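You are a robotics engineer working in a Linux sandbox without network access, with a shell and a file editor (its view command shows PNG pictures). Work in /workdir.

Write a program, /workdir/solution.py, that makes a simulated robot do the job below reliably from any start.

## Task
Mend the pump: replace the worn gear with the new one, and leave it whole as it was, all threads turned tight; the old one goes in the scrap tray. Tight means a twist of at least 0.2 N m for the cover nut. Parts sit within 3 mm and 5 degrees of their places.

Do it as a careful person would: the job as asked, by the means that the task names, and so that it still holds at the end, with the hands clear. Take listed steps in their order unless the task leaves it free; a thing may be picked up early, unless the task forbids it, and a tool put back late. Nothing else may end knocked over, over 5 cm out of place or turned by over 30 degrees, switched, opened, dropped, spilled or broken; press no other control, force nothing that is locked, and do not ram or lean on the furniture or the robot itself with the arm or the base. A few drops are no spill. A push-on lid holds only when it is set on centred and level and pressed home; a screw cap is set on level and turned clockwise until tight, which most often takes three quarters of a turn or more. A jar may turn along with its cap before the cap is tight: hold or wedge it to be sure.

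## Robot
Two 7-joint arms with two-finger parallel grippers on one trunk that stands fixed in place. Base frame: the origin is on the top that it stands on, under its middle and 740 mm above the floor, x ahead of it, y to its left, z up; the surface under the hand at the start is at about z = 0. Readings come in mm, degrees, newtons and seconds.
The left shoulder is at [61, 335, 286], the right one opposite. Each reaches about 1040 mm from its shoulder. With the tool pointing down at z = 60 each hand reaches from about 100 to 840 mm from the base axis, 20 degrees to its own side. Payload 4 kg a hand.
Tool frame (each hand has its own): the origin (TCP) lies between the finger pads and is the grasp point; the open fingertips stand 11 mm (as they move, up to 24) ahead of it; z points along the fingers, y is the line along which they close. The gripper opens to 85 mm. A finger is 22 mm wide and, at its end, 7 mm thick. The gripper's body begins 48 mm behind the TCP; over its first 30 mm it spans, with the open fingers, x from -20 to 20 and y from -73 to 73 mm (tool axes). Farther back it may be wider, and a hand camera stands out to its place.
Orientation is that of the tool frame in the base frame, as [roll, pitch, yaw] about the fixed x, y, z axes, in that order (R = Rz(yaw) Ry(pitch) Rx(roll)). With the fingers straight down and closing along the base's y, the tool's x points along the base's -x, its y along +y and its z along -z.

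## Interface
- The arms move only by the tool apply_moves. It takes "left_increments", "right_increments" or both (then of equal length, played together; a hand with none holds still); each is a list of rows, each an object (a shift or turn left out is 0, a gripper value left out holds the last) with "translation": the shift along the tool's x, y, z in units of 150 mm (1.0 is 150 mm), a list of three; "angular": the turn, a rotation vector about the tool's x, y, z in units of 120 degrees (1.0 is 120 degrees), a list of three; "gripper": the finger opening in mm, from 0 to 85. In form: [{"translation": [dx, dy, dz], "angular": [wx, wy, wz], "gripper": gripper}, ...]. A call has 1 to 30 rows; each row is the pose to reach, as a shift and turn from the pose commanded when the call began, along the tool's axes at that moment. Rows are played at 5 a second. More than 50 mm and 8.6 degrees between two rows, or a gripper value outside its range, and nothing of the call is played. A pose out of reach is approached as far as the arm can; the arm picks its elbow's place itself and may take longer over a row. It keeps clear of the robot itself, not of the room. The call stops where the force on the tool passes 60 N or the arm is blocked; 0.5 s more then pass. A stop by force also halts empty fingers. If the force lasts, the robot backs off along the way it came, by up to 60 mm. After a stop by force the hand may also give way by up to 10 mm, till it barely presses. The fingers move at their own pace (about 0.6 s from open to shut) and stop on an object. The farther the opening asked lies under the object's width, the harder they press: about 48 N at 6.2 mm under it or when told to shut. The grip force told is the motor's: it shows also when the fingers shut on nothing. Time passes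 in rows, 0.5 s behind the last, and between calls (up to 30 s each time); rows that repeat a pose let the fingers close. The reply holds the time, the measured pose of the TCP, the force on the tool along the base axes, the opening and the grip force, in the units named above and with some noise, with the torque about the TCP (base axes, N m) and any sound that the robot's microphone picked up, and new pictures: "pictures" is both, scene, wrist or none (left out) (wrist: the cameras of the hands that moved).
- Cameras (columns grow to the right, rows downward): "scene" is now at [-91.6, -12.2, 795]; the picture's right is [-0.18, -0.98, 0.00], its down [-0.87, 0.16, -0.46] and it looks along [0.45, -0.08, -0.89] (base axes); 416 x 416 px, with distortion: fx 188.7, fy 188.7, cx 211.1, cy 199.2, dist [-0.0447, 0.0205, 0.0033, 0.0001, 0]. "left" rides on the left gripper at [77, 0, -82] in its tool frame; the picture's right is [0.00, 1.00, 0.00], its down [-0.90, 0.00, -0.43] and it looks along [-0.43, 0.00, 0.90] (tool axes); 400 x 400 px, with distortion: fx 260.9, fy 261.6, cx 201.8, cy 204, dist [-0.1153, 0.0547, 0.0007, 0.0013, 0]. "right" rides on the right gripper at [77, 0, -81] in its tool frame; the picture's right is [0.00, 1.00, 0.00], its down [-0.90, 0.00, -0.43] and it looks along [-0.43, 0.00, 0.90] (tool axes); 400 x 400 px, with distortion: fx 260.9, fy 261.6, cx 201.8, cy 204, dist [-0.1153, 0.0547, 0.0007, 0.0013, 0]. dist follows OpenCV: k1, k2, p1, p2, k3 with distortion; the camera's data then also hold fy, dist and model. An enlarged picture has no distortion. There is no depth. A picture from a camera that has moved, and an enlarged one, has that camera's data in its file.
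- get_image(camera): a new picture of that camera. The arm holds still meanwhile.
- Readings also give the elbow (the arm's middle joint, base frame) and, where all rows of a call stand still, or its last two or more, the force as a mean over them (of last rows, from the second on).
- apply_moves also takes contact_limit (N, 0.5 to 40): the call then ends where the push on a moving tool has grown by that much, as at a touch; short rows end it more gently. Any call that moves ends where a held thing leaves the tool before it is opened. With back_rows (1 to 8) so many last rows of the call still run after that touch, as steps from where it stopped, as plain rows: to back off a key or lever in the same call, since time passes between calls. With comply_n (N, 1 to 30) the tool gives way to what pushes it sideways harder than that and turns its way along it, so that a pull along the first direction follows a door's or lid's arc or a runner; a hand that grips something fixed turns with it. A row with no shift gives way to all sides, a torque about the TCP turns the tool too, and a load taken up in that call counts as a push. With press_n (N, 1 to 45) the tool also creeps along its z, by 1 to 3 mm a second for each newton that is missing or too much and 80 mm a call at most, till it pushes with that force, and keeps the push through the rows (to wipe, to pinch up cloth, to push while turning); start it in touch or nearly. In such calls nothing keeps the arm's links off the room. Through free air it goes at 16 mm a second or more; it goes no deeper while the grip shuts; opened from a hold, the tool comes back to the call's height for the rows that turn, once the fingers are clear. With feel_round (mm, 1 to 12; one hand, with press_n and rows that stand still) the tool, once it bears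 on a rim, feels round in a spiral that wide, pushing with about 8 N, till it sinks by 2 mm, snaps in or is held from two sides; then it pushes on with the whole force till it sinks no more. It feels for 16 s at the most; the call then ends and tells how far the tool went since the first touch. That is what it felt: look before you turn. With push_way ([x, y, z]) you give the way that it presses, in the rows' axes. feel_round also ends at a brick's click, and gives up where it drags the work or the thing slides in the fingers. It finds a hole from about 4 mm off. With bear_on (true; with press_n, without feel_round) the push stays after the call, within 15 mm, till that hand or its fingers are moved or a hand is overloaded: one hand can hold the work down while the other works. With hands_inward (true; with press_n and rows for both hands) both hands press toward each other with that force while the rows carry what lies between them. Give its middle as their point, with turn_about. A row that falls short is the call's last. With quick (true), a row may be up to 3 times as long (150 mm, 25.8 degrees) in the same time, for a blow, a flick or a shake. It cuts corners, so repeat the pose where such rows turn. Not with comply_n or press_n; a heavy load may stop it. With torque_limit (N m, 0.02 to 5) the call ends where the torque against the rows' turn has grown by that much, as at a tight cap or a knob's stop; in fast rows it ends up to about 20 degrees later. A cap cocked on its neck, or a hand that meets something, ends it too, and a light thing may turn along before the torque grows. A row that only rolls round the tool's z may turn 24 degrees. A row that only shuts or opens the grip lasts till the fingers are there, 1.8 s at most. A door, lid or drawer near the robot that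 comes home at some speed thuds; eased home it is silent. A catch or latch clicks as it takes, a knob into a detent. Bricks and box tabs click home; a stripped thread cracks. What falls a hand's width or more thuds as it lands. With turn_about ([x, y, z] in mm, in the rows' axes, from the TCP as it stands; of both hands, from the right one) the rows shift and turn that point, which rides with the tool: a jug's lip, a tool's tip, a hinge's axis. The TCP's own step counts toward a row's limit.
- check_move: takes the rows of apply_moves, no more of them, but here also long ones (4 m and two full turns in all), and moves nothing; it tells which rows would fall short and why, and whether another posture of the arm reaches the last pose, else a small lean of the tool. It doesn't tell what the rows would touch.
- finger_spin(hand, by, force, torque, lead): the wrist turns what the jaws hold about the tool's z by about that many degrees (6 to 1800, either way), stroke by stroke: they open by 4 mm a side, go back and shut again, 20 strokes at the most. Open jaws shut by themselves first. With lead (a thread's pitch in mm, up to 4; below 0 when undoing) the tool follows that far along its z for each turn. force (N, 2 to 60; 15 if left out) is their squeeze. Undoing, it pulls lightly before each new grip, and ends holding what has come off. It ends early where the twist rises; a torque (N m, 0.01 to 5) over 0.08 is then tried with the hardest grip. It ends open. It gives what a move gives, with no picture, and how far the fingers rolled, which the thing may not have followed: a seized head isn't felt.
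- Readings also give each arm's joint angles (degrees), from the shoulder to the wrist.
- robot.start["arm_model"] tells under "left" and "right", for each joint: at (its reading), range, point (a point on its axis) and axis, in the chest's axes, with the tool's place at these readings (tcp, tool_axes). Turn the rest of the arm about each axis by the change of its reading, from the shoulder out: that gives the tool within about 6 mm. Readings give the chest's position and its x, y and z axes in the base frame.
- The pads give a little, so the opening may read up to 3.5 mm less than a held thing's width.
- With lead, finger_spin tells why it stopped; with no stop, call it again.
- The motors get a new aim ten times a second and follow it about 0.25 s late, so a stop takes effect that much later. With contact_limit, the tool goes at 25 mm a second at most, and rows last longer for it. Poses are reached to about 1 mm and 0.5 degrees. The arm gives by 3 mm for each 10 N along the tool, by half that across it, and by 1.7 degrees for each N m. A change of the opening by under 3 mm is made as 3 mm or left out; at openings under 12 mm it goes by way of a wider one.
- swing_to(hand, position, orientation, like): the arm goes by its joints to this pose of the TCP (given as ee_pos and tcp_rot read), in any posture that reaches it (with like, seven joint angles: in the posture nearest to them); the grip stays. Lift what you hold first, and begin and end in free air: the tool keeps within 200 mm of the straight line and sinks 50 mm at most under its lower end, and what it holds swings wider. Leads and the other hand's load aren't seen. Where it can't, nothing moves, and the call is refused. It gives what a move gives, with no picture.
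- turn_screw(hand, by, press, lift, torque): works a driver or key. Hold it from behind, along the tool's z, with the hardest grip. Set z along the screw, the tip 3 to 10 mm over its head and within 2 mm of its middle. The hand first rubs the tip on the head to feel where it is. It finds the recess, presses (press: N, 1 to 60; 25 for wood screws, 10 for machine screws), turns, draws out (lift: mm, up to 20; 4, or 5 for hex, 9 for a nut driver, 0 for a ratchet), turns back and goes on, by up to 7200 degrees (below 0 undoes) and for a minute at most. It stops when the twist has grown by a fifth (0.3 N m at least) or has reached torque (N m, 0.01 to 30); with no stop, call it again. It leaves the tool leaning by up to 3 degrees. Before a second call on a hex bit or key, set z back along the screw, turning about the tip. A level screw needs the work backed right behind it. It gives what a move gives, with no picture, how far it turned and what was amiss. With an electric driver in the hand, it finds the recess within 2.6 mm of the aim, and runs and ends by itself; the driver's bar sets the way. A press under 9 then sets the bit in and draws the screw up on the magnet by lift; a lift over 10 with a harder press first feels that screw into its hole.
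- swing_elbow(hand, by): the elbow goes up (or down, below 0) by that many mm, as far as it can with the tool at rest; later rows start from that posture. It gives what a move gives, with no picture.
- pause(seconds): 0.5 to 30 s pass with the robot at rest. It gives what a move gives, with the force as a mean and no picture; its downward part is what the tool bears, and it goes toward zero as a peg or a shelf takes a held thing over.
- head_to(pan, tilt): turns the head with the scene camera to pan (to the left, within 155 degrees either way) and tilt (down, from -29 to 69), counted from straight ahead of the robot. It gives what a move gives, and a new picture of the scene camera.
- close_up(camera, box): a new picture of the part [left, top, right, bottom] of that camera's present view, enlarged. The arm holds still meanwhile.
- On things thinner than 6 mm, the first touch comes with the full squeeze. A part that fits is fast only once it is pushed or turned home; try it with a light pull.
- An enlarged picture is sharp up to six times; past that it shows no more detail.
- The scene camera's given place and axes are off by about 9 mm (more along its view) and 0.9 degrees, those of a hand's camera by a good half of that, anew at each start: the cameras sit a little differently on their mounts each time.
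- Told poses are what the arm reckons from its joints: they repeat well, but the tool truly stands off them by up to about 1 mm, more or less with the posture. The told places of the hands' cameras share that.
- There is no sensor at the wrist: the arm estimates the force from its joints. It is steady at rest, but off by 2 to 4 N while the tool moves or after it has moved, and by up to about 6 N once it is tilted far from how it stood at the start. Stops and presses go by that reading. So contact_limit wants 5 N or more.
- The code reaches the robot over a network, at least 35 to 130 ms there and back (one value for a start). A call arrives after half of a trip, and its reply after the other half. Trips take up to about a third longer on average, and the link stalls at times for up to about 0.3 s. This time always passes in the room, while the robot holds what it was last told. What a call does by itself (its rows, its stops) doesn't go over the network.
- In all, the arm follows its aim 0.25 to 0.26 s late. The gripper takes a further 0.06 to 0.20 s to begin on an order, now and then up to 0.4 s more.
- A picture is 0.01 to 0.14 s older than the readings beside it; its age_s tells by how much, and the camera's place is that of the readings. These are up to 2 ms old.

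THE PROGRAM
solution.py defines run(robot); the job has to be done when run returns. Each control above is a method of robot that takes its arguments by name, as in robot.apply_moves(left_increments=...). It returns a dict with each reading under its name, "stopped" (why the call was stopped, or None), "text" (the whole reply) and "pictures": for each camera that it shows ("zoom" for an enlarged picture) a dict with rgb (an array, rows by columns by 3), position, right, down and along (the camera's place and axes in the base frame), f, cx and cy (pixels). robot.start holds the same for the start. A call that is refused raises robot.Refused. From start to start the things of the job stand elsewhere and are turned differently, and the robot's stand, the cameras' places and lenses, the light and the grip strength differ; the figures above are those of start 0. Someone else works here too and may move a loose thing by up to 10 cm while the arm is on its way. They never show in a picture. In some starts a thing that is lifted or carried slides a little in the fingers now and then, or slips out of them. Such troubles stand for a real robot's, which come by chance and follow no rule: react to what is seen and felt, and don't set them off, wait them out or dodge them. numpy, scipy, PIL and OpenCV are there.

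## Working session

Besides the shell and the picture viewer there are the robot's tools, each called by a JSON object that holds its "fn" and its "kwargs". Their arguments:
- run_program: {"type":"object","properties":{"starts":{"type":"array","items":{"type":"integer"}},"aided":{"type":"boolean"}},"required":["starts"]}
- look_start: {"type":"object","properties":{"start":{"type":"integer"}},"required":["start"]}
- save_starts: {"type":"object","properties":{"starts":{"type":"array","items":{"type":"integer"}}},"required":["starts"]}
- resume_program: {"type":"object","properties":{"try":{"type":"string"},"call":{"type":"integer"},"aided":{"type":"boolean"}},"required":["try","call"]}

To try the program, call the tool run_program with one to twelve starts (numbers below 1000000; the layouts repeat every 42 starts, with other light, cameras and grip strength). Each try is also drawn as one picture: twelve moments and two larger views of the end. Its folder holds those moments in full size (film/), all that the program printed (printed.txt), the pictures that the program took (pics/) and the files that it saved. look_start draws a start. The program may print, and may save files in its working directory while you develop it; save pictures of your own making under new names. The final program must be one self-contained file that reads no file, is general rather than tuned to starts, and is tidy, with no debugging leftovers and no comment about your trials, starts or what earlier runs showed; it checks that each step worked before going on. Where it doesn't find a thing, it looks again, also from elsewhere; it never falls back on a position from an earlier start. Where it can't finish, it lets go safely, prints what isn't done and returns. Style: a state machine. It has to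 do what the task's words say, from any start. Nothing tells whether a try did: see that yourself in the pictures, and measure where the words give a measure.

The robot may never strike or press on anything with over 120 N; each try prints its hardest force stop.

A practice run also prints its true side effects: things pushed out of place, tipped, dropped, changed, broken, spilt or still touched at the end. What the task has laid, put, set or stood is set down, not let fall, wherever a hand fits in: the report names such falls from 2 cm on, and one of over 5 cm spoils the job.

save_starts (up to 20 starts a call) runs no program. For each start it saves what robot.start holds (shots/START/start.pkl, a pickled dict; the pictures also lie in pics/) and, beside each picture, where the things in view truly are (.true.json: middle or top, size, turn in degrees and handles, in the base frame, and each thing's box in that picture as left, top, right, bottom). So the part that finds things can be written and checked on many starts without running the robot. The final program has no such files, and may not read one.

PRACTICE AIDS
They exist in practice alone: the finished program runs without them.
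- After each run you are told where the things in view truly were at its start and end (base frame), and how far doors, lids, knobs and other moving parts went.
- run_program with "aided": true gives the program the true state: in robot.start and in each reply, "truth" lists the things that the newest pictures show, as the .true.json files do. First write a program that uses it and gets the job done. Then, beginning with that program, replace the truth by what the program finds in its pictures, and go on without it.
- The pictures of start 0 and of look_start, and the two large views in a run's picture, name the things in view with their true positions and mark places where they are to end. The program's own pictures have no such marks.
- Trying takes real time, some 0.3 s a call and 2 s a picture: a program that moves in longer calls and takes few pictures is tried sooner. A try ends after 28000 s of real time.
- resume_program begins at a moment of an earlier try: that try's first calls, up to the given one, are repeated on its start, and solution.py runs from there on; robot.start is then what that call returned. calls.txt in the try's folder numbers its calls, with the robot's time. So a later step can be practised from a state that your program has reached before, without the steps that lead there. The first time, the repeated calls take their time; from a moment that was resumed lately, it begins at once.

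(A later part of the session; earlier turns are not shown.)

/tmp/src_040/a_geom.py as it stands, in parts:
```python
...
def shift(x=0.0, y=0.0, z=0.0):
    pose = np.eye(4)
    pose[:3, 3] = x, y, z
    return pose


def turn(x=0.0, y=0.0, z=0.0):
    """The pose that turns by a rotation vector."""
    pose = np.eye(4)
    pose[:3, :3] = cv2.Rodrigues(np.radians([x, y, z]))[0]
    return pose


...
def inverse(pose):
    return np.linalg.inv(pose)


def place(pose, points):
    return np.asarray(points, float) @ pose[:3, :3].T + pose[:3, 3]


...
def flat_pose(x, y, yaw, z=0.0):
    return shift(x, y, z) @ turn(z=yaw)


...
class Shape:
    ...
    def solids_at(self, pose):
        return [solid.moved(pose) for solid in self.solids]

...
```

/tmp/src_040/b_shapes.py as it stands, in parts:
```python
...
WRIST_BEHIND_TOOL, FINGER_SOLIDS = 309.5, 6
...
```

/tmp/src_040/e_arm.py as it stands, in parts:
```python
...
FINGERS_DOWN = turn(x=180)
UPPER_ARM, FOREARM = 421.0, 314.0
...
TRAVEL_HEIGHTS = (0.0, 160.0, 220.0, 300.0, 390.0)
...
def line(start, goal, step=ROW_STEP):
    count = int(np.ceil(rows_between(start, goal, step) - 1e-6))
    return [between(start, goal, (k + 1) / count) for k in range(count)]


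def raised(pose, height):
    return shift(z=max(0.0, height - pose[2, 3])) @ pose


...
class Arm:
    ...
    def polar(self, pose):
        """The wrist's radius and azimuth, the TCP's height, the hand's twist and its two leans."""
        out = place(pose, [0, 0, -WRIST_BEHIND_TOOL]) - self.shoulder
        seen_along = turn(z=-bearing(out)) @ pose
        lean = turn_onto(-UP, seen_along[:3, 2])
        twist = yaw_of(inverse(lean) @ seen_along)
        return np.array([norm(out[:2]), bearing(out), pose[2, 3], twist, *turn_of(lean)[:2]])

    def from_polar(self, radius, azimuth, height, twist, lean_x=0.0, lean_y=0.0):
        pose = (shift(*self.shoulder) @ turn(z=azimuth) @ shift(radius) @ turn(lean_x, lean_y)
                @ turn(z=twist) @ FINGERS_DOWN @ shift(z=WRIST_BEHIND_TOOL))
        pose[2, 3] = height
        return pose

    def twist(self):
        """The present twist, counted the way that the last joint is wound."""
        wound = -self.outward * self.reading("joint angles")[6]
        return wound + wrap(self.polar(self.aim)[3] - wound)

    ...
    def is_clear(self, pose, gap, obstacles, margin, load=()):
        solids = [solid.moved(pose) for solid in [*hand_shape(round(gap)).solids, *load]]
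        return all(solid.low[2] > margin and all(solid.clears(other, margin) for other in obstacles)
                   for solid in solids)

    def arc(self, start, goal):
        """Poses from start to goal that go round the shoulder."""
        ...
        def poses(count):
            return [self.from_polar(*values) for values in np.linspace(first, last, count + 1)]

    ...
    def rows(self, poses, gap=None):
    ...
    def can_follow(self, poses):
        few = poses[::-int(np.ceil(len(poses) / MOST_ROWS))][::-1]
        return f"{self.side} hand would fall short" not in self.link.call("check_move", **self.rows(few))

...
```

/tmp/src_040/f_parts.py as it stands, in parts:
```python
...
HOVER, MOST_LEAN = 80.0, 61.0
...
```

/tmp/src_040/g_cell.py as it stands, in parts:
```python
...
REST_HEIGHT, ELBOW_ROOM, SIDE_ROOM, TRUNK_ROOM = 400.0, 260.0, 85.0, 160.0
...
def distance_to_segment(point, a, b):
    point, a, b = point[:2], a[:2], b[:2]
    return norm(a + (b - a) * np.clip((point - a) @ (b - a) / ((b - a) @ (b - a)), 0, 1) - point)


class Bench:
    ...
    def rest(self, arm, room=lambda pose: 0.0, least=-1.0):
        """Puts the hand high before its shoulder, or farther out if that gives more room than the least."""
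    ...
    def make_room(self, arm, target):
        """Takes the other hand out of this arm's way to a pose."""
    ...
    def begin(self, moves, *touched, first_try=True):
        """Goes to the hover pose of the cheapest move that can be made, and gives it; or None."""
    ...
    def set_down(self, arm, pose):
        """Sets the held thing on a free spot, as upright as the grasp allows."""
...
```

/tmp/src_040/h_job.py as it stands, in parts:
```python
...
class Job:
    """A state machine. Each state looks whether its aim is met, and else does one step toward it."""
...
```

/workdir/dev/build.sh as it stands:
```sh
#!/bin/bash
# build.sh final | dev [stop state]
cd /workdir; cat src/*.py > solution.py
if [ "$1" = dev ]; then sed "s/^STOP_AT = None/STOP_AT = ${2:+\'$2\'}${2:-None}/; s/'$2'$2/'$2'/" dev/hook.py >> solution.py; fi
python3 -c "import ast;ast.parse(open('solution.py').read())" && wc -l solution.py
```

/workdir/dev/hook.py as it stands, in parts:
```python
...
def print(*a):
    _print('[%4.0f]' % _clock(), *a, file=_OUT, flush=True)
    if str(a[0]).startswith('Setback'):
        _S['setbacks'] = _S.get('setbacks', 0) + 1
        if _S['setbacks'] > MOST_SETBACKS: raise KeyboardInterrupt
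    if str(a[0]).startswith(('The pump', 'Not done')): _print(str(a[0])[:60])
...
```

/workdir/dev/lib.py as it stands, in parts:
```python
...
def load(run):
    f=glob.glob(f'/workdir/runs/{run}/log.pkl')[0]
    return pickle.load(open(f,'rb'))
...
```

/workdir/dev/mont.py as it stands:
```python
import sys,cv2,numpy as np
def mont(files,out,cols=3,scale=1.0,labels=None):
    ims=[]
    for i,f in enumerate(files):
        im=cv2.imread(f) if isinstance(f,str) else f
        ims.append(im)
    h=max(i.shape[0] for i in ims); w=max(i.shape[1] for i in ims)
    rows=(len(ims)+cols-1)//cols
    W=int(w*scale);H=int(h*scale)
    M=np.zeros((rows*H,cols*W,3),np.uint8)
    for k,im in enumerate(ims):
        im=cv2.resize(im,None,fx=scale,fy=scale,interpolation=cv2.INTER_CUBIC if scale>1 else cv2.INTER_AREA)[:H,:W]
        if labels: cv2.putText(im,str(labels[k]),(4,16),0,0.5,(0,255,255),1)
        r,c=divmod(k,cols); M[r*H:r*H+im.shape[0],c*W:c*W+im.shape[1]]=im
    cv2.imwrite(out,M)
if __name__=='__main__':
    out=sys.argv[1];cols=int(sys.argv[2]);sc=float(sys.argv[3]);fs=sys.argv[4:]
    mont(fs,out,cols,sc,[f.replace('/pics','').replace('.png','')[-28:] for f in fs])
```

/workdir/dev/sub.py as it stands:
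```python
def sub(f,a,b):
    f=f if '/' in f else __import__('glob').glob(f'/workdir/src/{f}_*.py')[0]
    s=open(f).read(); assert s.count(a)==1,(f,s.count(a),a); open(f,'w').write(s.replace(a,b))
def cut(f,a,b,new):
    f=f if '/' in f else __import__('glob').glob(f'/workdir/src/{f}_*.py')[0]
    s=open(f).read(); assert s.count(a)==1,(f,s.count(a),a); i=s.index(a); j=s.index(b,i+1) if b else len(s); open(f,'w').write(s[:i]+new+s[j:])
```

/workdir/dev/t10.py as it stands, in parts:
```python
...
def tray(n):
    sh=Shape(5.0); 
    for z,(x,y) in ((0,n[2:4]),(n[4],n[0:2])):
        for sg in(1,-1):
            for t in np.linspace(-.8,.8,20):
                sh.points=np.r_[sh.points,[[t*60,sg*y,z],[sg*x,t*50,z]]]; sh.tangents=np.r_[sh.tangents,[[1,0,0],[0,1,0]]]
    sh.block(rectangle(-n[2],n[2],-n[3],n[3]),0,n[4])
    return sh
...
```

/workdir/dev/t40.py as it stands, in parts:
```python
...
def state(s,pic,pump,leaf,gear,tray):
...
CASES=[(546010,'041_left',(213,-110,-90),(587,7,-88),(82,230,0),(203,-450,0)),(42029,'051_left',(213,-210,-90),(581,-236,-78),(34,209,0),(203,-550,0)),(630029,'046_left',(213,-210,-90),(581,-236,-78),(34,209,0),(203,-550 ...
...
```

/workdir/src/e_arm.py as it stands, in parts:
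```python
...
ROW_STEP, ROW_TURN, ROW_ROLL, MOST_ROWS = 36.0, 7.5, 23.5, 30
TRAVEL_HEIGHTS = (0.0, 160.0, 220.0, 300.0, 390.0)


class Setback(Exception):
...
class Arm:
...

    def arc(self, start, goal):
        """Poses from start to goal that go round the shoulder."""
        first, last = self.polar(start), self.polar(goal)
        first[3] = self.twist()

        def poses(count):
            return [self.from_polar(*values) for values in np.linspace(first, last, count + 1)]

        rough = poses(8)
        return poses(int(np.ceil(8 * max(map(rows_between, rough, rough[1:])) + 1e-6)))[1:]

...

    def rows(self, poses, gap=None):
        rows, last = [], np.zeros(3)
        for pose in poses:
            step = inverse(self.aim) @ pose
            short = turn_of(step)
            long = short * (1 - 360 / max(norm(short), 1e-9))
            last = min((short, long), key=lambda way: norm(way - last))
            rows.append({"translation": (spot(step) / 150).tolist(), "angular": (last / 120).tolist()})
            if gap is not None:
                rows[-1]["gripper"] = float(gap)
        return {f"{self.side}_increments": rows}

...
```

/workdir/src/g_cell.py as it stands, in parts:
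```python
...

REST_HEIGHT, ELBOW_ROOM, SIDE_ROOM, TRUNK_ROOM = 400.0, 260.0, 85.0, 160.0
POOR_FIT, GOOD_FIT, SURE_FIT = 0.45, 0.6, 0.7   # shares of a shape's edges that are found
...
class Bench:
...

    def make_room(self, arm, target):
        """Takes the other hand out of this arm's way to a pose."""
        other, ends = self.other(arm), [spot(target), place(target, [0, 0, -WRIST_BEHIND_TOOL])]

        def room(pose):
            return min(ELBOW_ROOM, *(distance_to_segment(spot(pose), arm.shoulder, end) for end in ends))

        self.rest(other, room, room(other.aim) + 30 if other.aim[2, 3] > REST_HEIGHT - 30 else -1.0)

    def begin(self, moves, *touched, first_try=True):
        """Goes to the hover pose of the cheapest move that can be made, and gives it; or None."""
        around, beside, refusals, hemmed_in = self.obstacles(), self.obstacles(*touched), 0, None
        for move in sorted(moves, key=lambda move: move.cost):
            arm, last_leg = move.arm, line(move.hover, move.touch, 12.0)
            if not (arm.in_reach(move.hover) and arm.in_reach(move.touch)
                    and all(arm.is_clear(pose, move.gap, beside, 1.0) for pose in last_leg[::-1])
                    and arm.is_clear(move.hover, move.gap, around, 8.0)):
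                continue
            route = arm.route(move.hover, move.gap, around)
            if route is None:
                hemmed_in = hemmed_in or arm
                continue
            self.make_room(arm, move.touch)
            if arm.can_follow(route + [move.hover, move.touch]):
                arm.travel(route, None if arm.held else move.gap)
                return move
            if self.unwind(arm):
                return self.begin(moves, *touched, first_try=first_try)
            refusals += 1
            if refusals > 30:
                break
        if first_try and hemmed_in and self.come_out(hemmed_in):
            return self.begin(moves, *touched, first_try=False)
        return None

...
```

{"fn": "resume_program", "kwargs": {"try": "040_start2003", "call": 101}}

```text
start 2003: the program ran to its end; ended at 201 s after 32 calls; force stops 0; side effects: none; picture: runs/043_start2003/film.png
truly, at the start (base frame, mm): new gear middle [34.0, 209.0, 22.0], turned 43.0 degrees; pump cover middle [213.0, -210.0, 62.0], turned -90.0 degrees; cover nut middle [213.0, -164.0, 73.0], turned -90.0 degrees; cover nut middle [213.0, -256.0, 73.0], turned -90.0 degrees; leaflet middle [581.0, -236.0, 133.0], turned -78.0 degrees; scrap tray middle [203.0, -550.0, 15.0], turned -90.0 degrees
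truly, at the end (base frame, mm): new gear middle [34.0, 209.0, 22.0], turned 43.0 degrees; pump cover middle [213.0, -210.0, 62.0], turned -90.0 degrees; cover nut middle [318.0, -134.0, 14.0], turned 105.0 degrees; cover nut middle [213.0, -256.0, 73.0], turned -90.0 degrees; scrap tray top [203.0, -550.0, 4.0], turned -90.0 degrees; leaflet middle [581.0, -236.0, 133.0], turned -78.0 degrees; gear holder middle [178.0, 120.0, 9.0], turned -90.0 degrees; scrap tray middle [203.0, -550.0, 15.0], turned -90.0 degrees
now R [460.   0. 400.  -0.   0.   0.] [ 520. -330.  400.] [19.8, 21.6, 33.0, 65.0, -11.6, 96.5, 9.9] elbow [211.1, -283.0, 676.1]
L [87.2, 47.7, 48.0, 85.8, -38.0, 63.7, -68.8] [83.1, 16.2, 564.8]
   150 36 ['left hand would fall short: row 18 (row 18: the arm would meet the other arm; short by 3.0 mm and 4.0 degrees; another posture of the arm reaches the last pose)']
   70 25 ['left hand would fall short: row 13 (row 13: the arm would meet the other arm; short by 4.0 mm and 4.0 degrees; another posture of the arm reaches the last pose)']
(380, 0, 400) R [380.  -0. 400.   0.   0.  -0.] [ 440. -330.  400.] [25.6, 9.1, 31.8, 80.6, -4.9, 91.5, 5.7] elbow [126.0, -305.9, 701.0]
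   150 36 []
   70 25 []
(300, 0, 400) R [300.  -0. 400.  -0.   0.  -0.] [ 360. -330.  400.] [29.4, -3.2, 27.9, 92.2, 1.4, 90.6, -1.6] elbow [44.9, -345.0, 705.8]
   150 36 []
   70 25 []
(300, -10, 400) R [300. -10. 400.   0.   0.   0.] [ 355. -383.  400.] [24.1, -3.3, 32.6, 92.2, 1.5, 90.7, -1.5] elbow [44.0, -344.1, 705.9]
   150 36 []
   70 25 []
(380, -10, 400) R [381. -10. 400.   0.  -0.   0.] [ 435. -396.  400.] [18.6, 9.8, 36.1, 80.2, -5.8, 92.0, 7.0] elbow [134.0, -311.8, 699.8]
   150 36 []
   70 25 []
(460, -10, 400) R [460. -10. 400.   0.  -0.   0.] [ 513. -410.  399.] [12.8, 22.5, 38.5, 65.1, -13.8, 97.0, 12.0] elbow [222.0, -299.9, 673.0]
   150 36 []
   70 25 []
(300, -20, 400) R [300. -20. 400.  -0.   0.  -0.] [ 342. -432.  400.] [19.7, -3.9, 37.2, 92.5, 2.3, 90.5, -2.8] elbow [39.0, -345.0, 706.1]
   150 36 []
   70 25 []
(380, -20, 400) R [380. -20. 400.  -0.   0.   0.] [ 418. -460.  400.] [13.1, 10.2, 41.8, 80.4, -6.7, 92.2, 7.8] elbow [138.1, -319.2, 699.0]
   150 36 []
   70 25 []
(460, -20, 400) R [460. -20. 400.  -0.  -0.   0.] [ 493. -487.  400.] [5.6, 23.2, 43.5, 65.0, -15.8, 97.5, 13.3] elbow [230.1, -321.0, 670.9]
   150 36 []
   70 25 []
(300, -40, 400) R [300. -40. 400.   0.   0.   0.] [ 290. -523.  400.] [8.9, -4.5, 45.4, 92.5, 3.1, 90.6, -3.5] elbow [33.0, -342.0, 705.9]
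   150 36 []
   70 25 []
(300, -60, 400) R [300. -60. 400.  -0.   0.   0.] [ 211. -590.  400.] [3.3, -6.3, 57.0, 92.6, 5.3, 90.8, -6.2] elbow [20.1, -341.0, 705.0]
   150 36 []
   70 25 []
```

```bash
cd /workdir; python3 - <<'E'
exec(open('dev/sub.py').read())
cut('g','''    def make_room(self, arm, target):''','''    def begin(self''','''    def make_room(self, arm, target):
        """Takes the other hand and its elbow out of this arm's way to a pose."""
        other, ends = self.other(arm), [spot(target), place(target, [0, 0, -WRIST_BEHIND_TOOL])]

        def room(pose):
            radius, azimuth = other.polar(pose)[:2]
            elbow = other.shoulder + place(turn(z=azimuth), [radius - FOREARM, 0, 0])
            return min(1.0, *(distance_to_segment(point, arm.shoulder, end) / wanted
                              for point, wanted in ((spot(pose), HAND_ROOM), (elbow, ELBOW_ROOM)) for end in ends))

        self.rest(other, room, room(other.aim) + 0.1 if other.aim[2, 3] > REST_HEIGHT - 30 else -1.0)

''')
sub('g','REST_HEIGHT, ELBOW_ROOM, SIDE_ROOM, TRUNK_ROOM = 400.0, 260.0, 85.0, 160.0','REST_HEIGHT, HAND_ROOM, ELBOW_ROOM, SIDE_ROOM, TRUNK_ROOM = 400.0, 260.0, 170.0, 85.0, 160.0')
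E
cat > dev/t45.py <<'E'
__name__='x'
exec(open('/workdir/dev/t40.py').read())
j,b,L=state(*CASES[1]); R_=b.arms[1]; print(np.array(b.free_ys))
R_.twist=lambda: R_.polar(R_.aim)[3]; R_.travel=lambda poses,gap=None: setattr(R_,'aim',poses[-1])
for wide in (False,True):
    if wide: b.free_ys+=[-638]
    for start in ((300,10),(380,0),(460,0)):
        out=[]
        for t in ((213,-164),(213,-256),(213,-210),(318,-134),(213,-256),(203,-550),(213,-225),(213,-256)):
            if not out: R_.aim=R_.from_polar(*start,400,0)
            b.make_room(L,shift(*t,90)@FINGERS_DOWN); out.append(tuple(R_.polar(R_.aim)[:2].round().astype(int).tolist()))
        print(wide,start,out)
E
python3 dev/t45.py; awk 'length>120' src/*.py; dev/build.sh dev; python3 -c "
print([29+42*k for k in range(60,66)],[10+42*60,22+42*60,30+42*60,27+42*60])"; grep -h "survey pump" runs/0[23]*/log.txt | awk '{print $5,$6,$7}' | head -0; python3 - <<'E'
import json,glob
for s in range(42):
    try:
        th={}
        for c in ['scene','left','right']:
            for t in json.load(open(f'/workdir/shots/{s}/pics/000_{c}.true.json'))['things']:
                if 'centre' in t: th[t['name']]=t['centre']
        print(s,[round(x) for x in th.get('pump cover',[0,0])[:2]],[round(x) for x in th.get('new gear',[0,0])[:2]],end=' | ')
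    except Exception as e: print(s,'-',end=' | ')
E
```

```text
[ 329.8  -86.7 -330.2 -597.7]
False (300, 10) [(380, 0), (300, -40), (300, -40), (300, -40), (300, -40), (300, 10), (300, -30), (300, -30)]
False (380, 0) [(380, 0), (300, -40), (300, -40), (300, -40), (300, -40), (300, 10), (300, -30), (300, -30)]
False (460, 0) [(460, 0), (300, -40), (300, -40), (300, -40), (300, -40), (300, 10), (300, -30), (300, -30)]
True (300, 10) [(380, 0), (300, -40), (300, -40), (300, -40), (300, -40), (300, 10), (300, -30), (300, -30)]
True (380, 0) [(380, 0), (300, -40), (300, -40), (300, -40), (300, -40), (300, 10), (300, -30), (300, -30)]
True (460, 0) [(460, 0), (300, -40), (300, -40), (300, -40), (300, -40), (300, 10), (300, -30), (300, -30)]
2327 solution.py
[2549, 2591, 2633, 2675, 2717, 2759] [2530, 2542, 2550, 2547]
0 [213, 90] [189, 233] | 1 [510, -87] [207, -137] | 2 [213, 90] [281, 280] | 3 [213, 90] [311, 238] | 4 [213, -10] [267, 284] | 5 [510, -87] [96, -200] | 6 [213, 90] [325, 248] | 7 [510, -87] [248, -206] | 8 [213, 90] [176, 221] | 9 [510, -87] [338, -258] | 10 [213, -110] [82, 230] | 11 [213, -10] [193, 404] | 12 [263, 140] [115, 159] | 13 [213, -60] [212, 148] | 14 [263, 90] [244, 324] | 15 [263, 140] [185, 362] | 16 [213, 90] [212, 255] | 17 [213, 40] [86, 191] | 18 [213, 40] [125, 58] | 19 [510, -87] [234, -189] | 20 [213, -10] [184, 139] | 21 [213, -10] [325, 342] | 22 [213, -110] [61, 223] | 23 [510, -87] [213, -205] | 24 [213, -10] [237, 387] | 25 [263, 140] [96, 185] | 26 [213, -10] [0, 0] | 27 [213, -60] [228, 204] | 28 [213, 40] [303, 211] | 29 [213, -210] [34, 209] | 30 [213, -110] [118, 126] | 31 [263, 90] [240, 241] | 32 [263, 140] [148, 72] | 33 [263, 90] [119, 116] | 34 [510, -87] [280, -45] | 35 [213, 90] [176, 265] | 36 [263, 140] [124, 186] |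 37 [263, 140] [103, 188] | 38 [510, -87] [219, -238] | 39 [510, -87] [77, -212] | 40 [213, 90] [177, 319] | 41 [263, 140] [203, 281] | 
```

```bash
cd /workdir; sed -i 's/^for wide in (False,True):/b.free_ys=[330,440,-330,-41]\nfor wide in (False,):/' dev/t45.py; python3 dev/t45.py
```

```text
[ 329.8  -86.7 -330.2 -597.7]
False (300, 10) [(380, 0), (380, 0), (380, 0), (460, 0), (380, 0), (300, 10), (380, 0), (380, 0)]
False (380, 0) [(380, 0), (380, 0), (380, 0), (460, 0), (380, 0), (300, 10), (380, 0), (380, 0)]
False (460, 0) [(460, 0), (380, 0), (380, 0), (460, 0), (380, 0), (300, 10), (380, 0), (380, 0)]
```

{"fn": "run_program", "kwargs": {"starts": [2003,2549,2591,2633,2675,2717,2759,2530,2542,2550,2547,2533]}}

```text
start 2003: the program ran to its end; ended at 800 s after 477 calls; force stops 0; side effects: none; picture: runs/044_start2003/film.png
truly, at the start (base frame, mm): new gear middle [34.0, 209.0, 22.0], turned 43.0 degrees; pump cover middle [213.0, -210.0, 62.0], turned -90.0 degrees; cover nut middle [213.0, -164.0, 73.0], turned -90.0 degrees; cover nut middle [213.0, -256.0, 73.0], turned -90.0 degrees; leaflet middle [581.0, -236.0, 133.0], turned -78.0 degrees; scrap tray middle [203.0, -550.0, 15.0], turned -90.0 degrees
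truly, at the end (base frame, mm): pump cover middle [213.0, -211.0, 62.0], turned -90.0 degrees; cover nut middle [213.0, -164.0, 73.0], turned 48.0 degrees; cover nut middle [213.0, -256.0, 73.0], turned 21.0 degrees; worn gear middle [201.0, -547.0, 26.0], turned -147.0 degrees; scrap tray top [203.0, -550.0, 4.0], turned -90.0 degrees; gear holder middle [178.0, 120.0, 9.0], turned -90.0 degrees; long roller middle [-27.0, -470.0, 23.0], turned -98.0 degrees
The pump is mended.
('inspect', 0) setbacks 0

start 2549: the program ran to its end; ended at 827 s after 441 calls; force stops 0; side effects: none; picture: runs/044_start2549/film.png
truly, at the start (base frame, mm): new gear middle [34.0, 209.0, 22.0], turned 43.0 degrees; pump cover middle [213.0, -210.0, 62.0], turned -90.0 degrees; cover nut middle [213.0, -164.0, 73.0], turned -90.0 degrees; cover nut middle [213.0, -256.0, 73.0], turned -90.0 degrees; leaflet middle [581.0, -236.0, 133.0], turned -78.0 degrees; scrap tray middle [203.0, -550.0, 15.0], turned -90.0 degrees
truly, at the end (base frame, mm): pump cover middle [213.0, -210.0, 62.0], turned -90.0 degrees; cover nut middle [213.0, -164.0, 73.0], turned 52.0 degrees; cover nut middle [213.0, -256.0, 73.0], turned 31.0 degrees; worn gear middle [202.0, -548.0, 23.0], turned -57.0 degrees; scrap tray top [203.0, -552.0, 4.0], turned -90.0 degrees; scrap tray middle [203.0, -552.0, 15.0], turned -90.0 degrees; gear holder middle [178.0, 120.0, 9.0], turned -90.0 degrees; long roller middle [-27.0, -470.0, 23.0], turned -98.0 degrees
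The pump is mended.
('inspect', 0) setbacks 0

start 2591: the program ran to its end; ended at 737 s after 422 calls; force stops 0; side effects: none; picture: runs/044_start2591/film.png
truly, at the start (base frame, mm): new gear middle [34.0, 209.0, 22.0], turned 43.0 degrees; pump cover middle [213.0, -210.0, 62.0], turned -90.0 degrees; cover nut middle [213.0, -164.0, 73.0], turned -90.0 degrees; cover nut middle [213.0, -256.0, 73.0], turned -90.0 degrees; leaflet middle [581.0, -236.0, 133.0], turned -78.0 degrees; scrap tray middle [203.0, -550.0, 15.0], turned -90.0 degrees
truly, at the end (base frame, mm): pump cover middle [213.0, -211.0, 62.0], turned -90.0 degrees; cover nut middle [213.0, -164.0, 73.0], turned 45.0 degrees; cover nut middle [213.0, -256.0, 73.0], turned 32.0 degrees; worn gear middle [200.0, -548.0, 23.0], turned -100.0 degrees; scrap tray top [203.0, -551.0, 4.0], turned -90.0 degrees; scrap tray middle [203.0, -551.0, 15.0], turned -90.0 degrees; gear holder middle [178.0, 120.0, 9.0], turned -90.0 degrees
The pump is mended.
('inspect', 0) setbacks 0

start 2633: the program ran to its end; ended at 803 s after 451 calls; force stops 0; side effects: none; picture: runs/044_start2633/film.png
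truly, at the start (base frame, mm): new gear middle [34.0, 209.0, 22.0], turned 43.0 degrees; pump cover middle [213.0, -210.0, 62.0], turned -90.0 degrees; cover nut middle [213.0, -164.0, 73.0], turned -90.0 degrees; cover nut middle [213.0, -256.0, 73.0], turned -90.0 degrees; leaflet middle [581.0, -236.0, 133.0], turned -78.0 degrees; scrap tray middle [203.0, -550.0, 15.0], turned -90.0 degrees
truly, at the end (base frame, mm): pump cover middle [213.0, -209.0, 62.0], turned -90.0 degrees; cover nut middle [213.0, -164.0, 73.0], turned 49.0 degrees; cover nut middle [213.0, -256.0, 73.0], turned 33.0 degrees; worn gear middle [202.0, -549.0, 23.0], turned -57.0 degrees; scrap tray top [203.0, -551.0, 4.0], turned -90.0 degrees; scrap tray middle [203.0, -551.0, 15.0], turned -90.0 degrees; gear holder middle [178.0, 120.0, 9.0], turned -90.0 degrees
The pump is mended.
('inspect', 0) setbacks 1

start 2675: the program ran to its end; ended at 786 s after 420 calls; force stops 0; side effects: none; picture: runs/044_start2675/film.png
truly, at the start (base frame, mm): new gear middle [34.0, 209.0, 22.0], turned 43.0 degrees; pump cover middle [213.0, -210.0, 62.0], turned -90.0 degrees; cover nut middle [213.0, -164.0, 73.0], turned -90.0 degrees; cover nut middle [213.0, -256.0, 73.0], turned -90.0 degrees; leaflet middle [581.0, -236.0, 133.0], turned -78.0 degrees; scrap tray middle [203.0, -550.0, 15.0], turned -90.0 degrees
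truly, at the end (base frame, mm): pump cover middle [213.0, -211.0, 62.0], turned -90.0 degrees; cover nut middle [213.0, -164.0, 73.0], turned 45.0 degrees; cover nut middle [213.0, -256.0, 73.0], turned 6.0 degrees; worn gear middle [201.0, -549.0, 23.0], turned -100.0 degrees; scrap tray top [203.0, -551.0, 4.0], turned -90.0 degrees; scrap tray middle [203.0, -551.0, 15.0], turned -90.0 degrees; gear holder middle [178.0, 120.0, 9.0], turned -90.0 degrees; long roller middle [-27.0, -470.0, 23.0], turned -98.0 degrees; leaflet middle [581.0, -236.0, 133.0], turned -78.0 degrees
The pump is mended.
('inspect', 0) setbacks 0

start 2717: the program ran to its end; ended at 1051 s after 983 calls; force stops 0; side effects: gp idler on the floor; picture: runs/044_start2717/film.png
truly, at the start (base frame, mm): new gear middle [34.0, 209.0, 22.0], turned 43.0 degrees; pump cover middle [213.0, -210.0, 62.0], turned -90.0 degrees; cover nut middle [213.0, -164.0, 73.0], turned -90.0 degrees; cover nut middle [213.0, -256.0, 73.0], turned -90.0 degrees; leaflet middle [581.0, -236.0, 133.0], turned -78.0 degrees; scrap tray middle [203.0, -550.0, 15.0], turned -90.0 degrees
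truly, at the end (base frame, mm): drive gear middle [213.0, -195.0, 47.0], turned -90.0 degrees; new gear middle [-559.0, -132.0, -724.0], turned 129.0 degrees; pump cover middle [212.0, -30.0, 11.0], turned -90.0 degrees; cover nut middle [318.0, -134.0, 14.0], turned 105.0 degrees; cover nut middle [348.0, -194.0, 14.0], turned 101.0 degrees; worn gear middle [202.0, -550.0, 23.0], turned -57.0 degrees; scrap tray top [203.0, -552.0, 4.0], turned -90.0 degrees; leaflet middle [581.0, -236.0, 133.0], turned -78.0 degrees
('fit_new_gear', 0) setbacks 13

start 2759: the program ran to its end; ended at 827 s after 470 calls; force stops 0; side effects: none; picture: runs/044_start2759/film.png
truly, at the start (base frame, mm): new gear middle [34.0, 209.0, 22.0], turned 43.0 degrees; pump cover middle [213.0, -210.0, 62.0], turned -90.0 degrees; cover nut middle [213.0, -164.0, 73.0], turned -90.0 degrees; cover nut middle [213.0, -256.0, 73.0], turned -90.0 degrees; leaflet middle [581.0, -236.0, 133.0], turned -78.0 degrees; scrap tray middle [203.0, -550.0, 15.0], turned -90.0 degrees; gear holder middle [178.0, 120.0, 9.0], turned -90.0 degrees
truly, at the end (base frame, mm): pump cover middle [213.0, -211.0, 62.0], turned -90.0 degrees; cover nut middle [213.0, -164.0, 73.0], turned 50.0 degrees; cover nut middle [213.0, -256.0, 73.0], turned 32.0 degrees; worn gear middle [200.0, -551.0, 23.0], turned -101.0 degrees; scrap tray top [203.0, -552.0, 4.0], turned -90.0 degrees; scrap tray middle [203.0, -552.0, 15.0], turned -90.0 degrees; gear holder middle [178.0, 120.0, 9.0], turned -90.0 degrees
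The pump is mended.
('inspect', 0) setbacks 2

start 2530: the program ran to its end; ended at 708 s after 414 calls; force stops 0; side effects: none; picture: runs/044_start2530/film.png
truly, at the start (base frame, mm): new gear middle [82.0, 230.0, 22.0], turned -52.0 degrees; pump cover middle [213.0, -110.0, 62.0], turned -90.0 degrees; cover nut middle [213.0, -64.0, 73.0], turned -90.0 degrees; cover nut middle [213.0, -156.0, 73.0], turned -90.0 degrees; leaflet middle [587.0, 7.0, 133.0], turned -88.0 degrees; scrap tray middle [203.0, -450.0, 15.0], turned -90.0 degrees
truly, at the end (base frame, mm): pump cover middle [213.0, -111.0, 62.0], turned -90.0 degrees; cover nut middle [213.0, -64.0, 73.0], turned 55.0 degrees; cover nut middle [213.0, -156.0, 73.0], turned 34.0 degrees; worn gear middle [209.0, -444.0, 23.0], turned -80.0 degrees; scrap tray top [203.0, -451.0, 4.0], turned -90.0 degrees; gear holder middle [178.0, 220.0, 9.0], turned -90.0 degrees; leaflet middle [587.0, 7.0, 133.0], turned -88.0 degrees
The pump is mended.
('inspect', 0) setbacks 0

start 2542: the program ran to its end; ended at 712 s after 415 calls; force stops 0; side effects: none; picture: runs/044_start2542/film.png
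truly, at the start (base frame, mm): new gear middle [61.0, 223.0, 22.0], turned -68.0 degrees; pump cover middle [213.0, -110.0, 62.0], turned -90.0 degrees; cover nut middle [213.0, -64.0, 73.0], turned -90.0 degrees; cover nut middle [213.0, -156.0, 73.0], turned -90.0 degrees; leaflet middle [495.0, -213.0, 133.0], turned -91.0 degrees; scrap tray middle [203.0, -450.0, 15.0], turned -90.0 degrees
truly, at the end (base frame, mm): pump cover middle [213.0, -111.0, 62.0], turned -90.0 degrees; cover nut middle [213.0, -64.0, 73.0], turned 55.0 degrees; cover nut middle [213.0, -156.0, 73.0], turned 8.0 degrees; worn gear middle [212.0, -445.0, 23.0], turned -85.0 degrees; scrap tray top [203.0, -451.0, 4.0], turned -90.0 degrees; leaflet middle [495.0, -213.0, 133.0], turned -91.0 degrees; gear holder middle [178.0, 220.0, 9.0], turned -90.0 degrees; long roller middle [-27.0, -370.0, 23.0], turned -98.0 degrees
The pump is mended.
('inspect', 0) setbacks 0

start 2550: the program ran to its end; ended at 705 s after 414 calls; force stops 0; side effects: none; picture: runs/044_start2550/film.png
truly, at the start (base frame, mm): new gear middle [118.0, 126.0, 22.0], turned 108.0 degrees; pump cover middle [213.0, -110.0, 62.0], turned -90.0 degrees; cover nut middle [213.0, -64.0, 73.0], turned -90.0 degrees; cover nut middle [213.0, -156.0, 73.0], turned -90.0 degrees; leaflet middle [559.0, -203.0, 133.0], turned -90.0 degrees; scrap tray middle [203.0, -450.0, 15.0], turned -90.0 degrees
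truly, at the end (base frame, mm): pump cover middle [213.0, -111.0, 62.0], turned -90.0 degrees; cover nut middle [213.0, -64.0, 73.0], turned 54.0 degrees; cover nut middle [213.0, -156.0, 73.0], turned 33.0 degrees; worn gear middle [208.0, -442.0, 23.0], turned -83.0 degrees; scrap tray top [203.0, -451.0, 4.0], turned -90.0 degrees; leaflet middle [559.0, -203.0, 133.0], turned -90.0 degrees; gear holder middle [178.0, 220.0, 9.0], turned -90.0 degrees
The pump is mended.
('inspect', 0) setbacks 0

start 2547: the program ran to its end; ended at 713 s after 399 calls; force stops 0; side effects: none; picture: runs/044_start2547/film.png
truly, at the start (base frame, mm): new gear middle [228.0, 204.0, 22.0], turned 104.0 degrees; pump cover middle [213.0, -60.0, 62.0], turned -90.0 degrees; cover nut middle [213.0, -14.0, 73.0], turned -90.0 degrees; cover nut middle [213.0, -106.0, 73.0], turned -90.0 degrees; scrap tray top [203.0, -400.0, 4.0], turned -90.0 degrees; leaflet middle [509.0, -54.0, 133.0], turned -72.0 degrees; scrap tray middle [203.0, -400.0, 15.0], turned -90.0 degrees
truly, at the end (base frame, mm): pump cover middle [213.0, -60.0, 62.0], turned -90.0 degrees; cover nut middle [213.0, -14.0, 73.0], turned 50.0 degrees; cover nut middle [213.0, -106.0, 73.0], turned 53.0 degrees; worn gear middle [212.0, -397.0, 23.0], turned -127.0 degrees; scrap tray top [203.0, -400.0, 4.0], turned -90.0 degrees; leaflet middle [509.0, -54.0, 133.0], turned -72.0 degrees; long roller middle [-27.0, -320.0, 23.0], turned -98.0 degrees; gear holder middle [178.0, 270.0, 9.0], turned -90.0 degrees; scrap tray middle [203.0, -400.0, 15.0], turned -90.0 degrees
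The pump is mended.
('inspect', 0) setbacks 0

start 2533: the program ran to its end; ended at 709 s after 408 calls; force stops 0; side effects: none; picture: runs/044_start2533/film.png
truly, at the start (base frame, mm): new gear middle [212.0, 148.0, 22.0], turned -104.0 degrees; pump cover middle [213.0, -60.0, 62.0], turned -90.0 degrees; cover nut middle [213.0, -14.0, 73.0], turned -90.0 degrees; cover nut middle [213.0, -106.0, 73.0], turned -90.0 degrees; scrap tray top [203.0, -400.0, 4.0], turned -90.0 degrees; leaflet middle [557.0, -184.0, 133.0], turned -71.0 degrees; scrap tray middle [203.0, -400.0, 15.0], turned -90.0 degrees
truly, at the end (base frame, mm): pump cover middle [213.0, -60.0, 62.0], turned -90.0 degrees; cover nut middle [213.0, -14.0, 73.0], turned 52.0 degrees; cover nut middle [213.0, -106.0, 73.0], turned 75.0 degrees; worn gear middle [207.0, -402.0, 23.0], turned -145.0 degrees; scrap tray top [203.0, -400.0, 4.0], turned -90.0 degrees; leaflet middle [557.0, -184.0, 133.0], turned -71.0 degrees; scrap tray middle [203.0, -400.0, 15.0], turned -90.0 degrees
The pump is mended.
('inspect', 0) setbacks 1
```

```bash
cd /workdir; grep -H Setback runs/044_*/log.txt | grep -v 2717 | cut -c1-170; sed -n '/FIT_NEW_GEAR/,$p' runs/044_start2717/log.txt | cut -c1-240 | head -50; grep -n "new gear" runs/044_start2717/log.txt | head -3; cat dev/v.py
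```

```text
runs/044_start2533/log.txt:[ 362] Setback while putting the new gear in: the fingers shut at 0 mm, not at 12 mm.
runs/044_start2633/log.txt:[ 434] Setback while putting the new gear in: the fingers shut at 0 mm, not at 12 mm.
runs/044_start2759/log.txt:[ 398] Setback while putting the new gear in: the new gear is no longer where it was.
runs/044_start2759/log.txt:[ 431] Setback while putting the new gear in: the left arm fell short: out of reach.
[ 378] FIT_NEW_GEAR 0 call 213
[ 380]    check_move: row 2, 3, 4, 5, 6, 7, 8, 9, 10, 11 (row 2: the arm would meet the robot's body; short by 18.0 mm and 2.0 degrees; another posture of the arm reaches t
[ 383]   check drive gear [51] 0.95 [ 213.3 -194.2   25.5] y-89.5 t0.0 
[ 383]   take new gear None 10
[ 388]   spot new gear [302.5 -59.5] view 52
[ 396]   check new gear [54] 0.86 [ 33.5 208.3   0. ] y8.0 t0.0 
[ 402]   take new gear ('left', 'lean 28 gap 34.4') 709
[ 407]     apply_moves [] ['heard: thud', 'stopped in row 19 (left hand): the held thing left the tool; the commanded pose is now the measured one']
[ 407] Setback while putting the new gear in: the new gear left the fingers.
[ 408]     pause ['seconds'] ['heard: thud, thud']
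[ 460] Setback while putting the new gear in: the new gear is not to be found.
[ 511] Setback while putting the new gear in: the new gear is not to be found.
[ 540]   wound left True [149.7, -33.2, 113.8, 89.2, 30.7, 78.0, -47.8]
[ 550]   UNWIND left [12.6, 18.9, 0.2, 75.7, 0.0, 85.5, -21.2] [498.2 231.8 348.8]
[ 553]   wound left False [59.6, 31.0, -19.4, 66.7, 10.0, 84.0, -29.6]
[ 572] Setback while putting the new gear in: the new gear is not to be found.
[ 624] Setback while putting the new gear in: the new gear is not to be found.
[ 677] Setback while putting the new gear in: the new gear is not to be found.
[ 731] Setback while putting the new gear in: the new gear is not to be found.
[ 784] Setback while putting the new gear in: the new gear is not to be found.
[ 837] Setback while putting the new gear in: the new gear is not to be found.
[ 889] Setback while putting the new gear in: the new gear is not to be found.
[ 942] Setback while putting the new gear in: the new gear is not to be found.
[ 995] Setback while putting the new gear in: the new gear is not to be found.
[1050] Setback while putting the new gear in: the new gear is not to be found.
[1050] cpu 81 s, 475 pictures
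6:[  56]   measure new gear [ 43.8 201.5  15. ] True [17, 19] 0.88 [ 33.8 208.2   0. ] y7.9 t0.0 
41:[ 383]   take new gear None 10
42:[ 388]   spot new gear [302.5 -59.5] view 52
# v.py run idx,idx.. [scale] [cols] [draw]
exec(open('/workdir/dev/lib.py').read())
imgs=[];labs=[]
sc=float(sys.argv[2]); cols=int(sys.argv[3]); dr=sys.argv[4]
for spec in sys.argv[5:]:
    run,ids=spec.split(':'); L=load(run)
    for i in eval('['+ids+']'):
        v=logview(L,i); img=cv2.resize(v.rgb[...,::-1],None,fx=sc,fy=sc,interpolation=cv2.INTER_CUBIC)
        if 'p' in dr and v.e['pump'] is not None: draw(v,PUMP,v.e['pump'],sc,img,(255,0,0))
        if 'k' in dr:
            for k,(p,s) in zip(KINDS,v.e['parts']):
                if p is not None: draw(v,k.shape,p,sc,img,(0,0,255))
        if 'f' in dr:
            fs=[f for f in L['fits'] if i in f[1] and f[4][0] is not None]
            if fs: draw(v,KINDS[fs[-1][0]].shape,fs[-1][4][0],sc,img)
        imgs.append(img); labs.append(f"{run[4:]} {i} t{v.e['clock']:.0f}")
tile(imgs,cols,sys.argv[1],labs)
```

```bash
cd /workdir; cat > dev/t46.py <<'E'
exec(open('/workdir/dev/lib.py').read())
class R: pass
def job_at(run,i,layout,side=0):
    L=load(run); e=L['views'][i]
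    r=R(); r.start=pickle.load(open(f'/workdir/shots/{layout}/start.pkl','rb')); j=Job(r); b=j.bench; arm=b.worker=b.arms[side]
    b.pump,b.leaflet=e['pump'],e['leaflet']
    for p,(pose,sure) in zip(b.parts,e['parts']): p.pose,p.sure=pose,sure
    b.free_ys+=[b.tray.pose[1,3]-88]
    arm.aim=e['tool']
    for a in b.arms:
        a.twist=(lambda a: lambda: a.polar(a.aim)[3])(a); a.can_follow=lambda poses: True
        a.trail=[]
        def travel(poses,gap=None,a=a):
            a.trail+=poses
            if poses: a.aim=poses[-1]
        a.travel=travel
    return L,j,b,arm
if __name__=='__main__':
    L,j,b,arm=job_at('044_start2717',54,29)
    touch=arm.aim@shift(z=HOVER); g=b.new_gear; arm.held,arm.hold,arm.held_width=g,inverse(touch)@g.pose,35
    b.link.readings['left_finger_gap']=35
    arm.aim=shift(z=55)@touch; print('start',spot(arm.aim),arm.polar(arm.aim))
    b.lower=lambda m: None; b.check=lambda *a: True
    b.set_down(arm,flat_pose(302.5,-59.5,-90))
    for k,p in enumerate(arm.trail): print(k+1,spot(p@arm.hold).round(),arm.polar(p).round())
    print('after slip',spot(L['views'][55]['parts'][4][0]))
E
python3 dev/t46.py; awk '$2>400 && $2<409' runs/044_start2717/calls.txt
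```

```text
start [ 30.92 206.28  84.03] [ 263.29 -120.79   84.03  -15.28    7.4    27.42]
1 [ 34. 208.  89.] [ 263. -121.  118.  -15.    7.   27.]
2 [ 34. 208. 123.] [ 263. -121.  152.  -15.    7.   27.]
3 [ 34. 208. 157.] [ 263. -121.  186.  -15.    7.   27.]
4 [ 34. 208. 191.] [ 263. -121.  220.  -15.    7.   27.]
5 [ 34. 208. 225.] [ 263. -121.  254.  -15.    7.   27.]
6 [ 34. 208. 259.] [ 263. -121.  288.  -15.    7.   27.]
7 [ 34. 208. 293.] [ 263. -121.  322.  -15.    7.   27.]
8 [ 34. 208. 327.] [ 263. -121.  356.  -15.    7.   27.]
9 [ 34. 208. 361.] [ 263. -121.  390.  -15.    7.   27.]
10 [ 37. 183. 361.] [ 278. -118.  390.  -20.    9.   26.]
11 [ 42. 159. 361.] [ 293. -115.  390.  -24.   10.   24.]
12 [ 51. 134. 361.] [ 307. -111.  390.  -29.   12.   23.]
13 [ 62. 110. 361.] [ 322. -108.  390.  -33.   13.   21.]
14 [ 75.  87. 361.] [ 336. -105.  390.  -37.   15.   20.]
15 [ 91.  64. 361.] [ 351. -102.  390.  -42.   16.   18.]
16 [110.  42. 361.] [366. -99. 390. -46.  18.  17.]
17 [131.  22. 361.] [380. -96. 390. -51.  19.  15.]
18 [155.   4. 361.] [395. -92. 390. -55.  20.  14.]
19 [180. -13. 361.] [409. -89. 390. -60.  22.  12.]
20 [208. -28. 361.] [424. -86. 390. -64.  23.  11.]
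21 [238. -41. 361.] [439. -83. 390. -68.  25.   9.]
22 [269. -51. 361.] [453. -80. 390. -73.  26.   8.]
23 [302. -59. 361.] [468. -77. 390. -77.  28.   6.]
24 [302. -59. 327.] [468. -77. 356. -77.  28.   6.]
25 [302. -59. 293.] [468. -77. 322. -77.  28.   6.]
26 [302. -59. 259.] [468. -77. 288. -77.  28.   6.]
27 [302. -59. 225.] [468. -77. 254. -77.  28.   6.]
28 [302. -59. 191.] [468. -77. 220. -77.  28.   6.]
29 [302. -59. 157.] [468. -77. 186. -77.  28.   6.]
30 [302. -59. 123.] [468. -77. 152. -77.  28.   6.]
31 [302. -59.  89.] [468. -77. 118. -77.  28.   6.]
32 [302. -59.  55.] [468. -77.  84. -77.  28.   6.]
after slip [179.76 -12.34 361.92]
231 401.1 s apply_moves
232 402.1 s apply_moves
233 402.7 s check_move
234 406.8 s apply_moves
235 407.9 s pause
```

```bash
cd /workdir; sed -n '/FIT_NEW_GEAR/,/FIT_COVER/p' runs/044_start2759/log.txt | cut -c1-240; awk '$2>420 && $2<433' runs/044_start2759/calls.txt | tr '\n' ';'
python3 - <<'E'
exec(open('dev/sub.py').read())
cut('e','''    def arc(self, start, goal):''','''    def rows(self''','''    def arc(self, start, goal, lags=EVEN):
        """Poses from start to goal that go round the shoulder; a polar value with a lag over 1 changes late."""
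        first, last = self.polar(start), self.polar(goal)
        first[3] = self.twist()

        def poses(count):
            return [self.from_polar(*(first + (last - first) * (k / count) ** np.array(lags)))
                    for k in range(count + 1)]

        rough = poses(16)
        return poses(int(np.ceil(16 * max(map(rows_between, rough, rough[1:])) + 1e-6)))[1:]

    def route(self, goal, gap, obstacles):
        """The lowest clear way to the goal, or None. A load is carried round things rather than over them."""
        load = self.held.kind.body.solids_at(self.hold) if self.held else ()
        gap = self.gap if self.held else max(gap, self.gap)
        for height, lags in itertools.product(TRAVEL_HEIGHTS, (EVEN, SWING_FIRST, REACH_FIRST) if load else (EVEN,)):
            start, end = raised(self.aim, height), raised(goal, height)
            poses = self.arc(start, end, lags) + line(end, goal)
            if (all(self.is_clear(pose, gap, obstacles, 8.0, load) for pose in poses[::-1])
                    and (lags is EVEN or self.can_follow(poses))):
                return line(self.aim, start) + poses
        return None

''')
sub('e','''TRAVEL_HEIGHTS = (0.0, 160.0, 220.0, 300.0, 390.0)
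''','''TRAVEL_HEIGHTS = (0.0, 160.0, 220.0, 300.0, 390.0)
EVEN, SWING_FIRST, REACH_FIRST = (1, 1, 1, 1, 1, 1), (3, 1, 1, 3, 3, 3), (1, 3, 1, 1, 1, 1)
''')
E
python3 dev/t46.py
```

```text
[ 382] FIT_NEW_GEAR 0 call 212
[ 386]   check drive gear [51] 0.96 [ 213.1 -193.7   25.5] y-90.1 t0.0 
[ 386]   take new gear None 10
[ 390]   spot new gear [303.4 -59.7] view 52
[ 398]   check new gear [54] 0.00 [ 34.5 208.2   0. ] y-172.5 t0.0 
[ 398] Setback while putting the new gear in: the new gear is no longer where it was.
[ 408]    check_move: row 11, 12, 13, 14, 15, 16 (row 11: the arm would meet the robot's body; short by 13.0 mm and 8.0 degrees; no clear posture reaches the last pose from
[ 416]   measure new gear [-17.2 149.9  15. ] True [57, 59] 0.90 [-17.5 150.2   0. ] y-174.3 t0.0 
[ 431] Setback while putting the new gear in: the left arm fell short: out of reach.
[ 455]   calibrate right [ -6.5  -5.8 -16. ] [-0.07, -0.58, 0.04] pump [ 213.3 -209.7    0. ] y-90.0 t0.0
[ 459]   check drive gear [68] 0.82 [ 214.5 -194.9   25.5] y-89.9 t0.0 
[ 459]   take new gear None 10
[ 464]   spot new gear [304.3 -60.5] view 69
[ 472]   check new gear [71] 0.90 [-17.2 150.5   0. ] y-174.3 t0.0 
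[ 478]   take new gear ('left', 'lean 12 gap 34.5') 1346
[ 488]   COME_OUT left True [300.1   0.  219.9   0.    0.    0. ] carry_over
[ 499]   lowered lean 12 short 8.3
[ 499]   check new gear [73] 0.91 [304.3 -59.7   0. ] y-110.3 t0.0 
[ 501]   check drive gear [76] 0.96 [ 213.3 -194.2   25.5] y-90.1 t0.0 
[ 503]   check new gear [78] 0.90 [305.1 -59.8   0. ] y-110.3 t0.0 
[ 509]   take new gear ('left', 'lean 0 gap 12.0') 10
[ 514]   hold new gear [80] 0.87 [ 0.9 -0.3 50.6] tilt 0.3 
[ 518]   push_home True [ 0.3 -0.1  0.2] 
[ 521]   check new gear [82] 0.86 [ 213.4 -225.1   25.5] y-107.6 t0.0 
[ 521] FIT_COVER 0 call 312
241 428.1 s check_move;242 431.2 s apply_moves;243 432.3 s pause;start [ 30.92 206.28  84.03] [ 263.29 -120.79   84.03  -15.28    7.4    27.42]
1 [ 34. 208.  89.] [ 263. -121.  118.  -15.    7.   27.]
2 [ 34. 208. 123.] [ 263. -121.  152.  -15.    7.   27.]
3 [ 34. 208. 157.] [ 263. -121.  186.  -15.    7.   27.]
4 [ 34. 208. 191.] [ 263. -121.  220.  -15.    7.   27.]
5 [ 34. 208. 225.] [ 263. -121.  254.  -15.    7.   27.]
6 [ 34. 208. 259.] [ 263. -121.  288.  -15.    7.   27.]
7 [ 34. 208. 293.] [ 263. -121.  322.  -15.    7.   27.]
8 [ 34. 208. 327.] [ 263. -121.  356.  -15.    7.   27.]
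9 [ 34. 208. 361.] [ 263. -121.  390.  -15.    7.   27.]
10 [ 38. 207. 361.] [ 263. -119.  390.  -15.    7.   27.]
11 [ 42. 207. 361.] [ 263. -117.  390.  -15.    7.   27.]
12 [ 47. 206. 361.] [ 264. -115.  390.  -15.    7.   27.]
13 [ 51. 205. 361.] [ 264. -113.  390.  -15.    7.   27.]
14 [ 55. 204. 361.] [ 265. -111.  390.  -15.    7.   27.]
15 [ 59. 203. 361.] [ 266. -109.  390.  -15.    7.   27.]
16 [ 63. 201. 361.] [ 268. -107.  390.  -15.    7.   27.]
17 [ 67. 199. 361.] [ 270. -105.  390.  -15.    7.   27.]
18 [ 71. 196. 361.] [ 274. -103.  390.  -15.    7.   27.]
19 [ 75. 193. 361.] [ 277. -101.  390.  -15.    7.   27.]
20 [ 79. 189. 361.] [282. -98. 390. -15.   7.  27.]
21 [ 83. 184. 361.] [287. -96. 390. -15.   7.  27.]
22 [ 87. 179. 361.] [294. -94. 390. -15.   7.  27.]
23 [ 92. 172. 361.] [302. -92. 390. -15.   7.  27.]
24 [ 98. 165. 361.] [311. -90. 390. -15.   7.  27.]
25 [103. 156. 361.] [321. -88. 390. -15.   7.  27.]
26 [110. 146. 361.] [332. -86. 390. -15.   7.  27.]
27 [117. 135. 361.] [345. -84. 390. -15.   7.  28.]
28 [126. 123. 361.] [359. -82. 390. -14.   7.  28.]
29 [135. 110. 361.] [375. -80. 390. -14.   7.  28.]
30 [146.  96. 361.] [393. -78. 390. -14.   7.  28.]
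31 [159.  80. 361.] [412. -76. 390. -14.   7.  28.]
32 [173.  63. 361.] [434. -74. 390. -14.   7.  28.]
33 [189.  45. 361.] [457. -72. 390. -13.   7.  28.]
34 [206.  26. 361.] [482. -70. 390. -13.   6.  28.]
35 [227.   6. 361.] [510. -68. 390. -13.   6.  28.]
36 [249. -15. 361.] [539. -66. 390. -13.   6.  28.]
37 [274. -37. 361.] [571. -64. 390. -12.   6.  28.]
38 [302. -60. 361.] [605. -62. 390. -12.   6.  28.]
39 [302. -60. 327.] [605. -62. 356. -12.   6.  28.]
40 [302. -60. 293.] [605. -62. 322. -12.   6.  28.]
41 [302. -60. 259.] [605. -62. 288. -12.   6.  28.]
42 [302. -60. 225.] [605. -62. 254. -12.   6.  28.]
43 [302. -60. 191.] [605. -62. 220. -12.   6.  28.]
44 [302. -60. 157.] [605. -62. 186. -12.   6.  28.]
45 [302. -60. 123.] [605. -62. 152. -12.   6.  28.]
46 [302. -60.  89.] [605. -62. 118. -12.   6.  28.]
47 [302. -60.  55.] [605. -62.  84. -12.   6.  28.]
after slip [179.76 -12.34 361.92]
```

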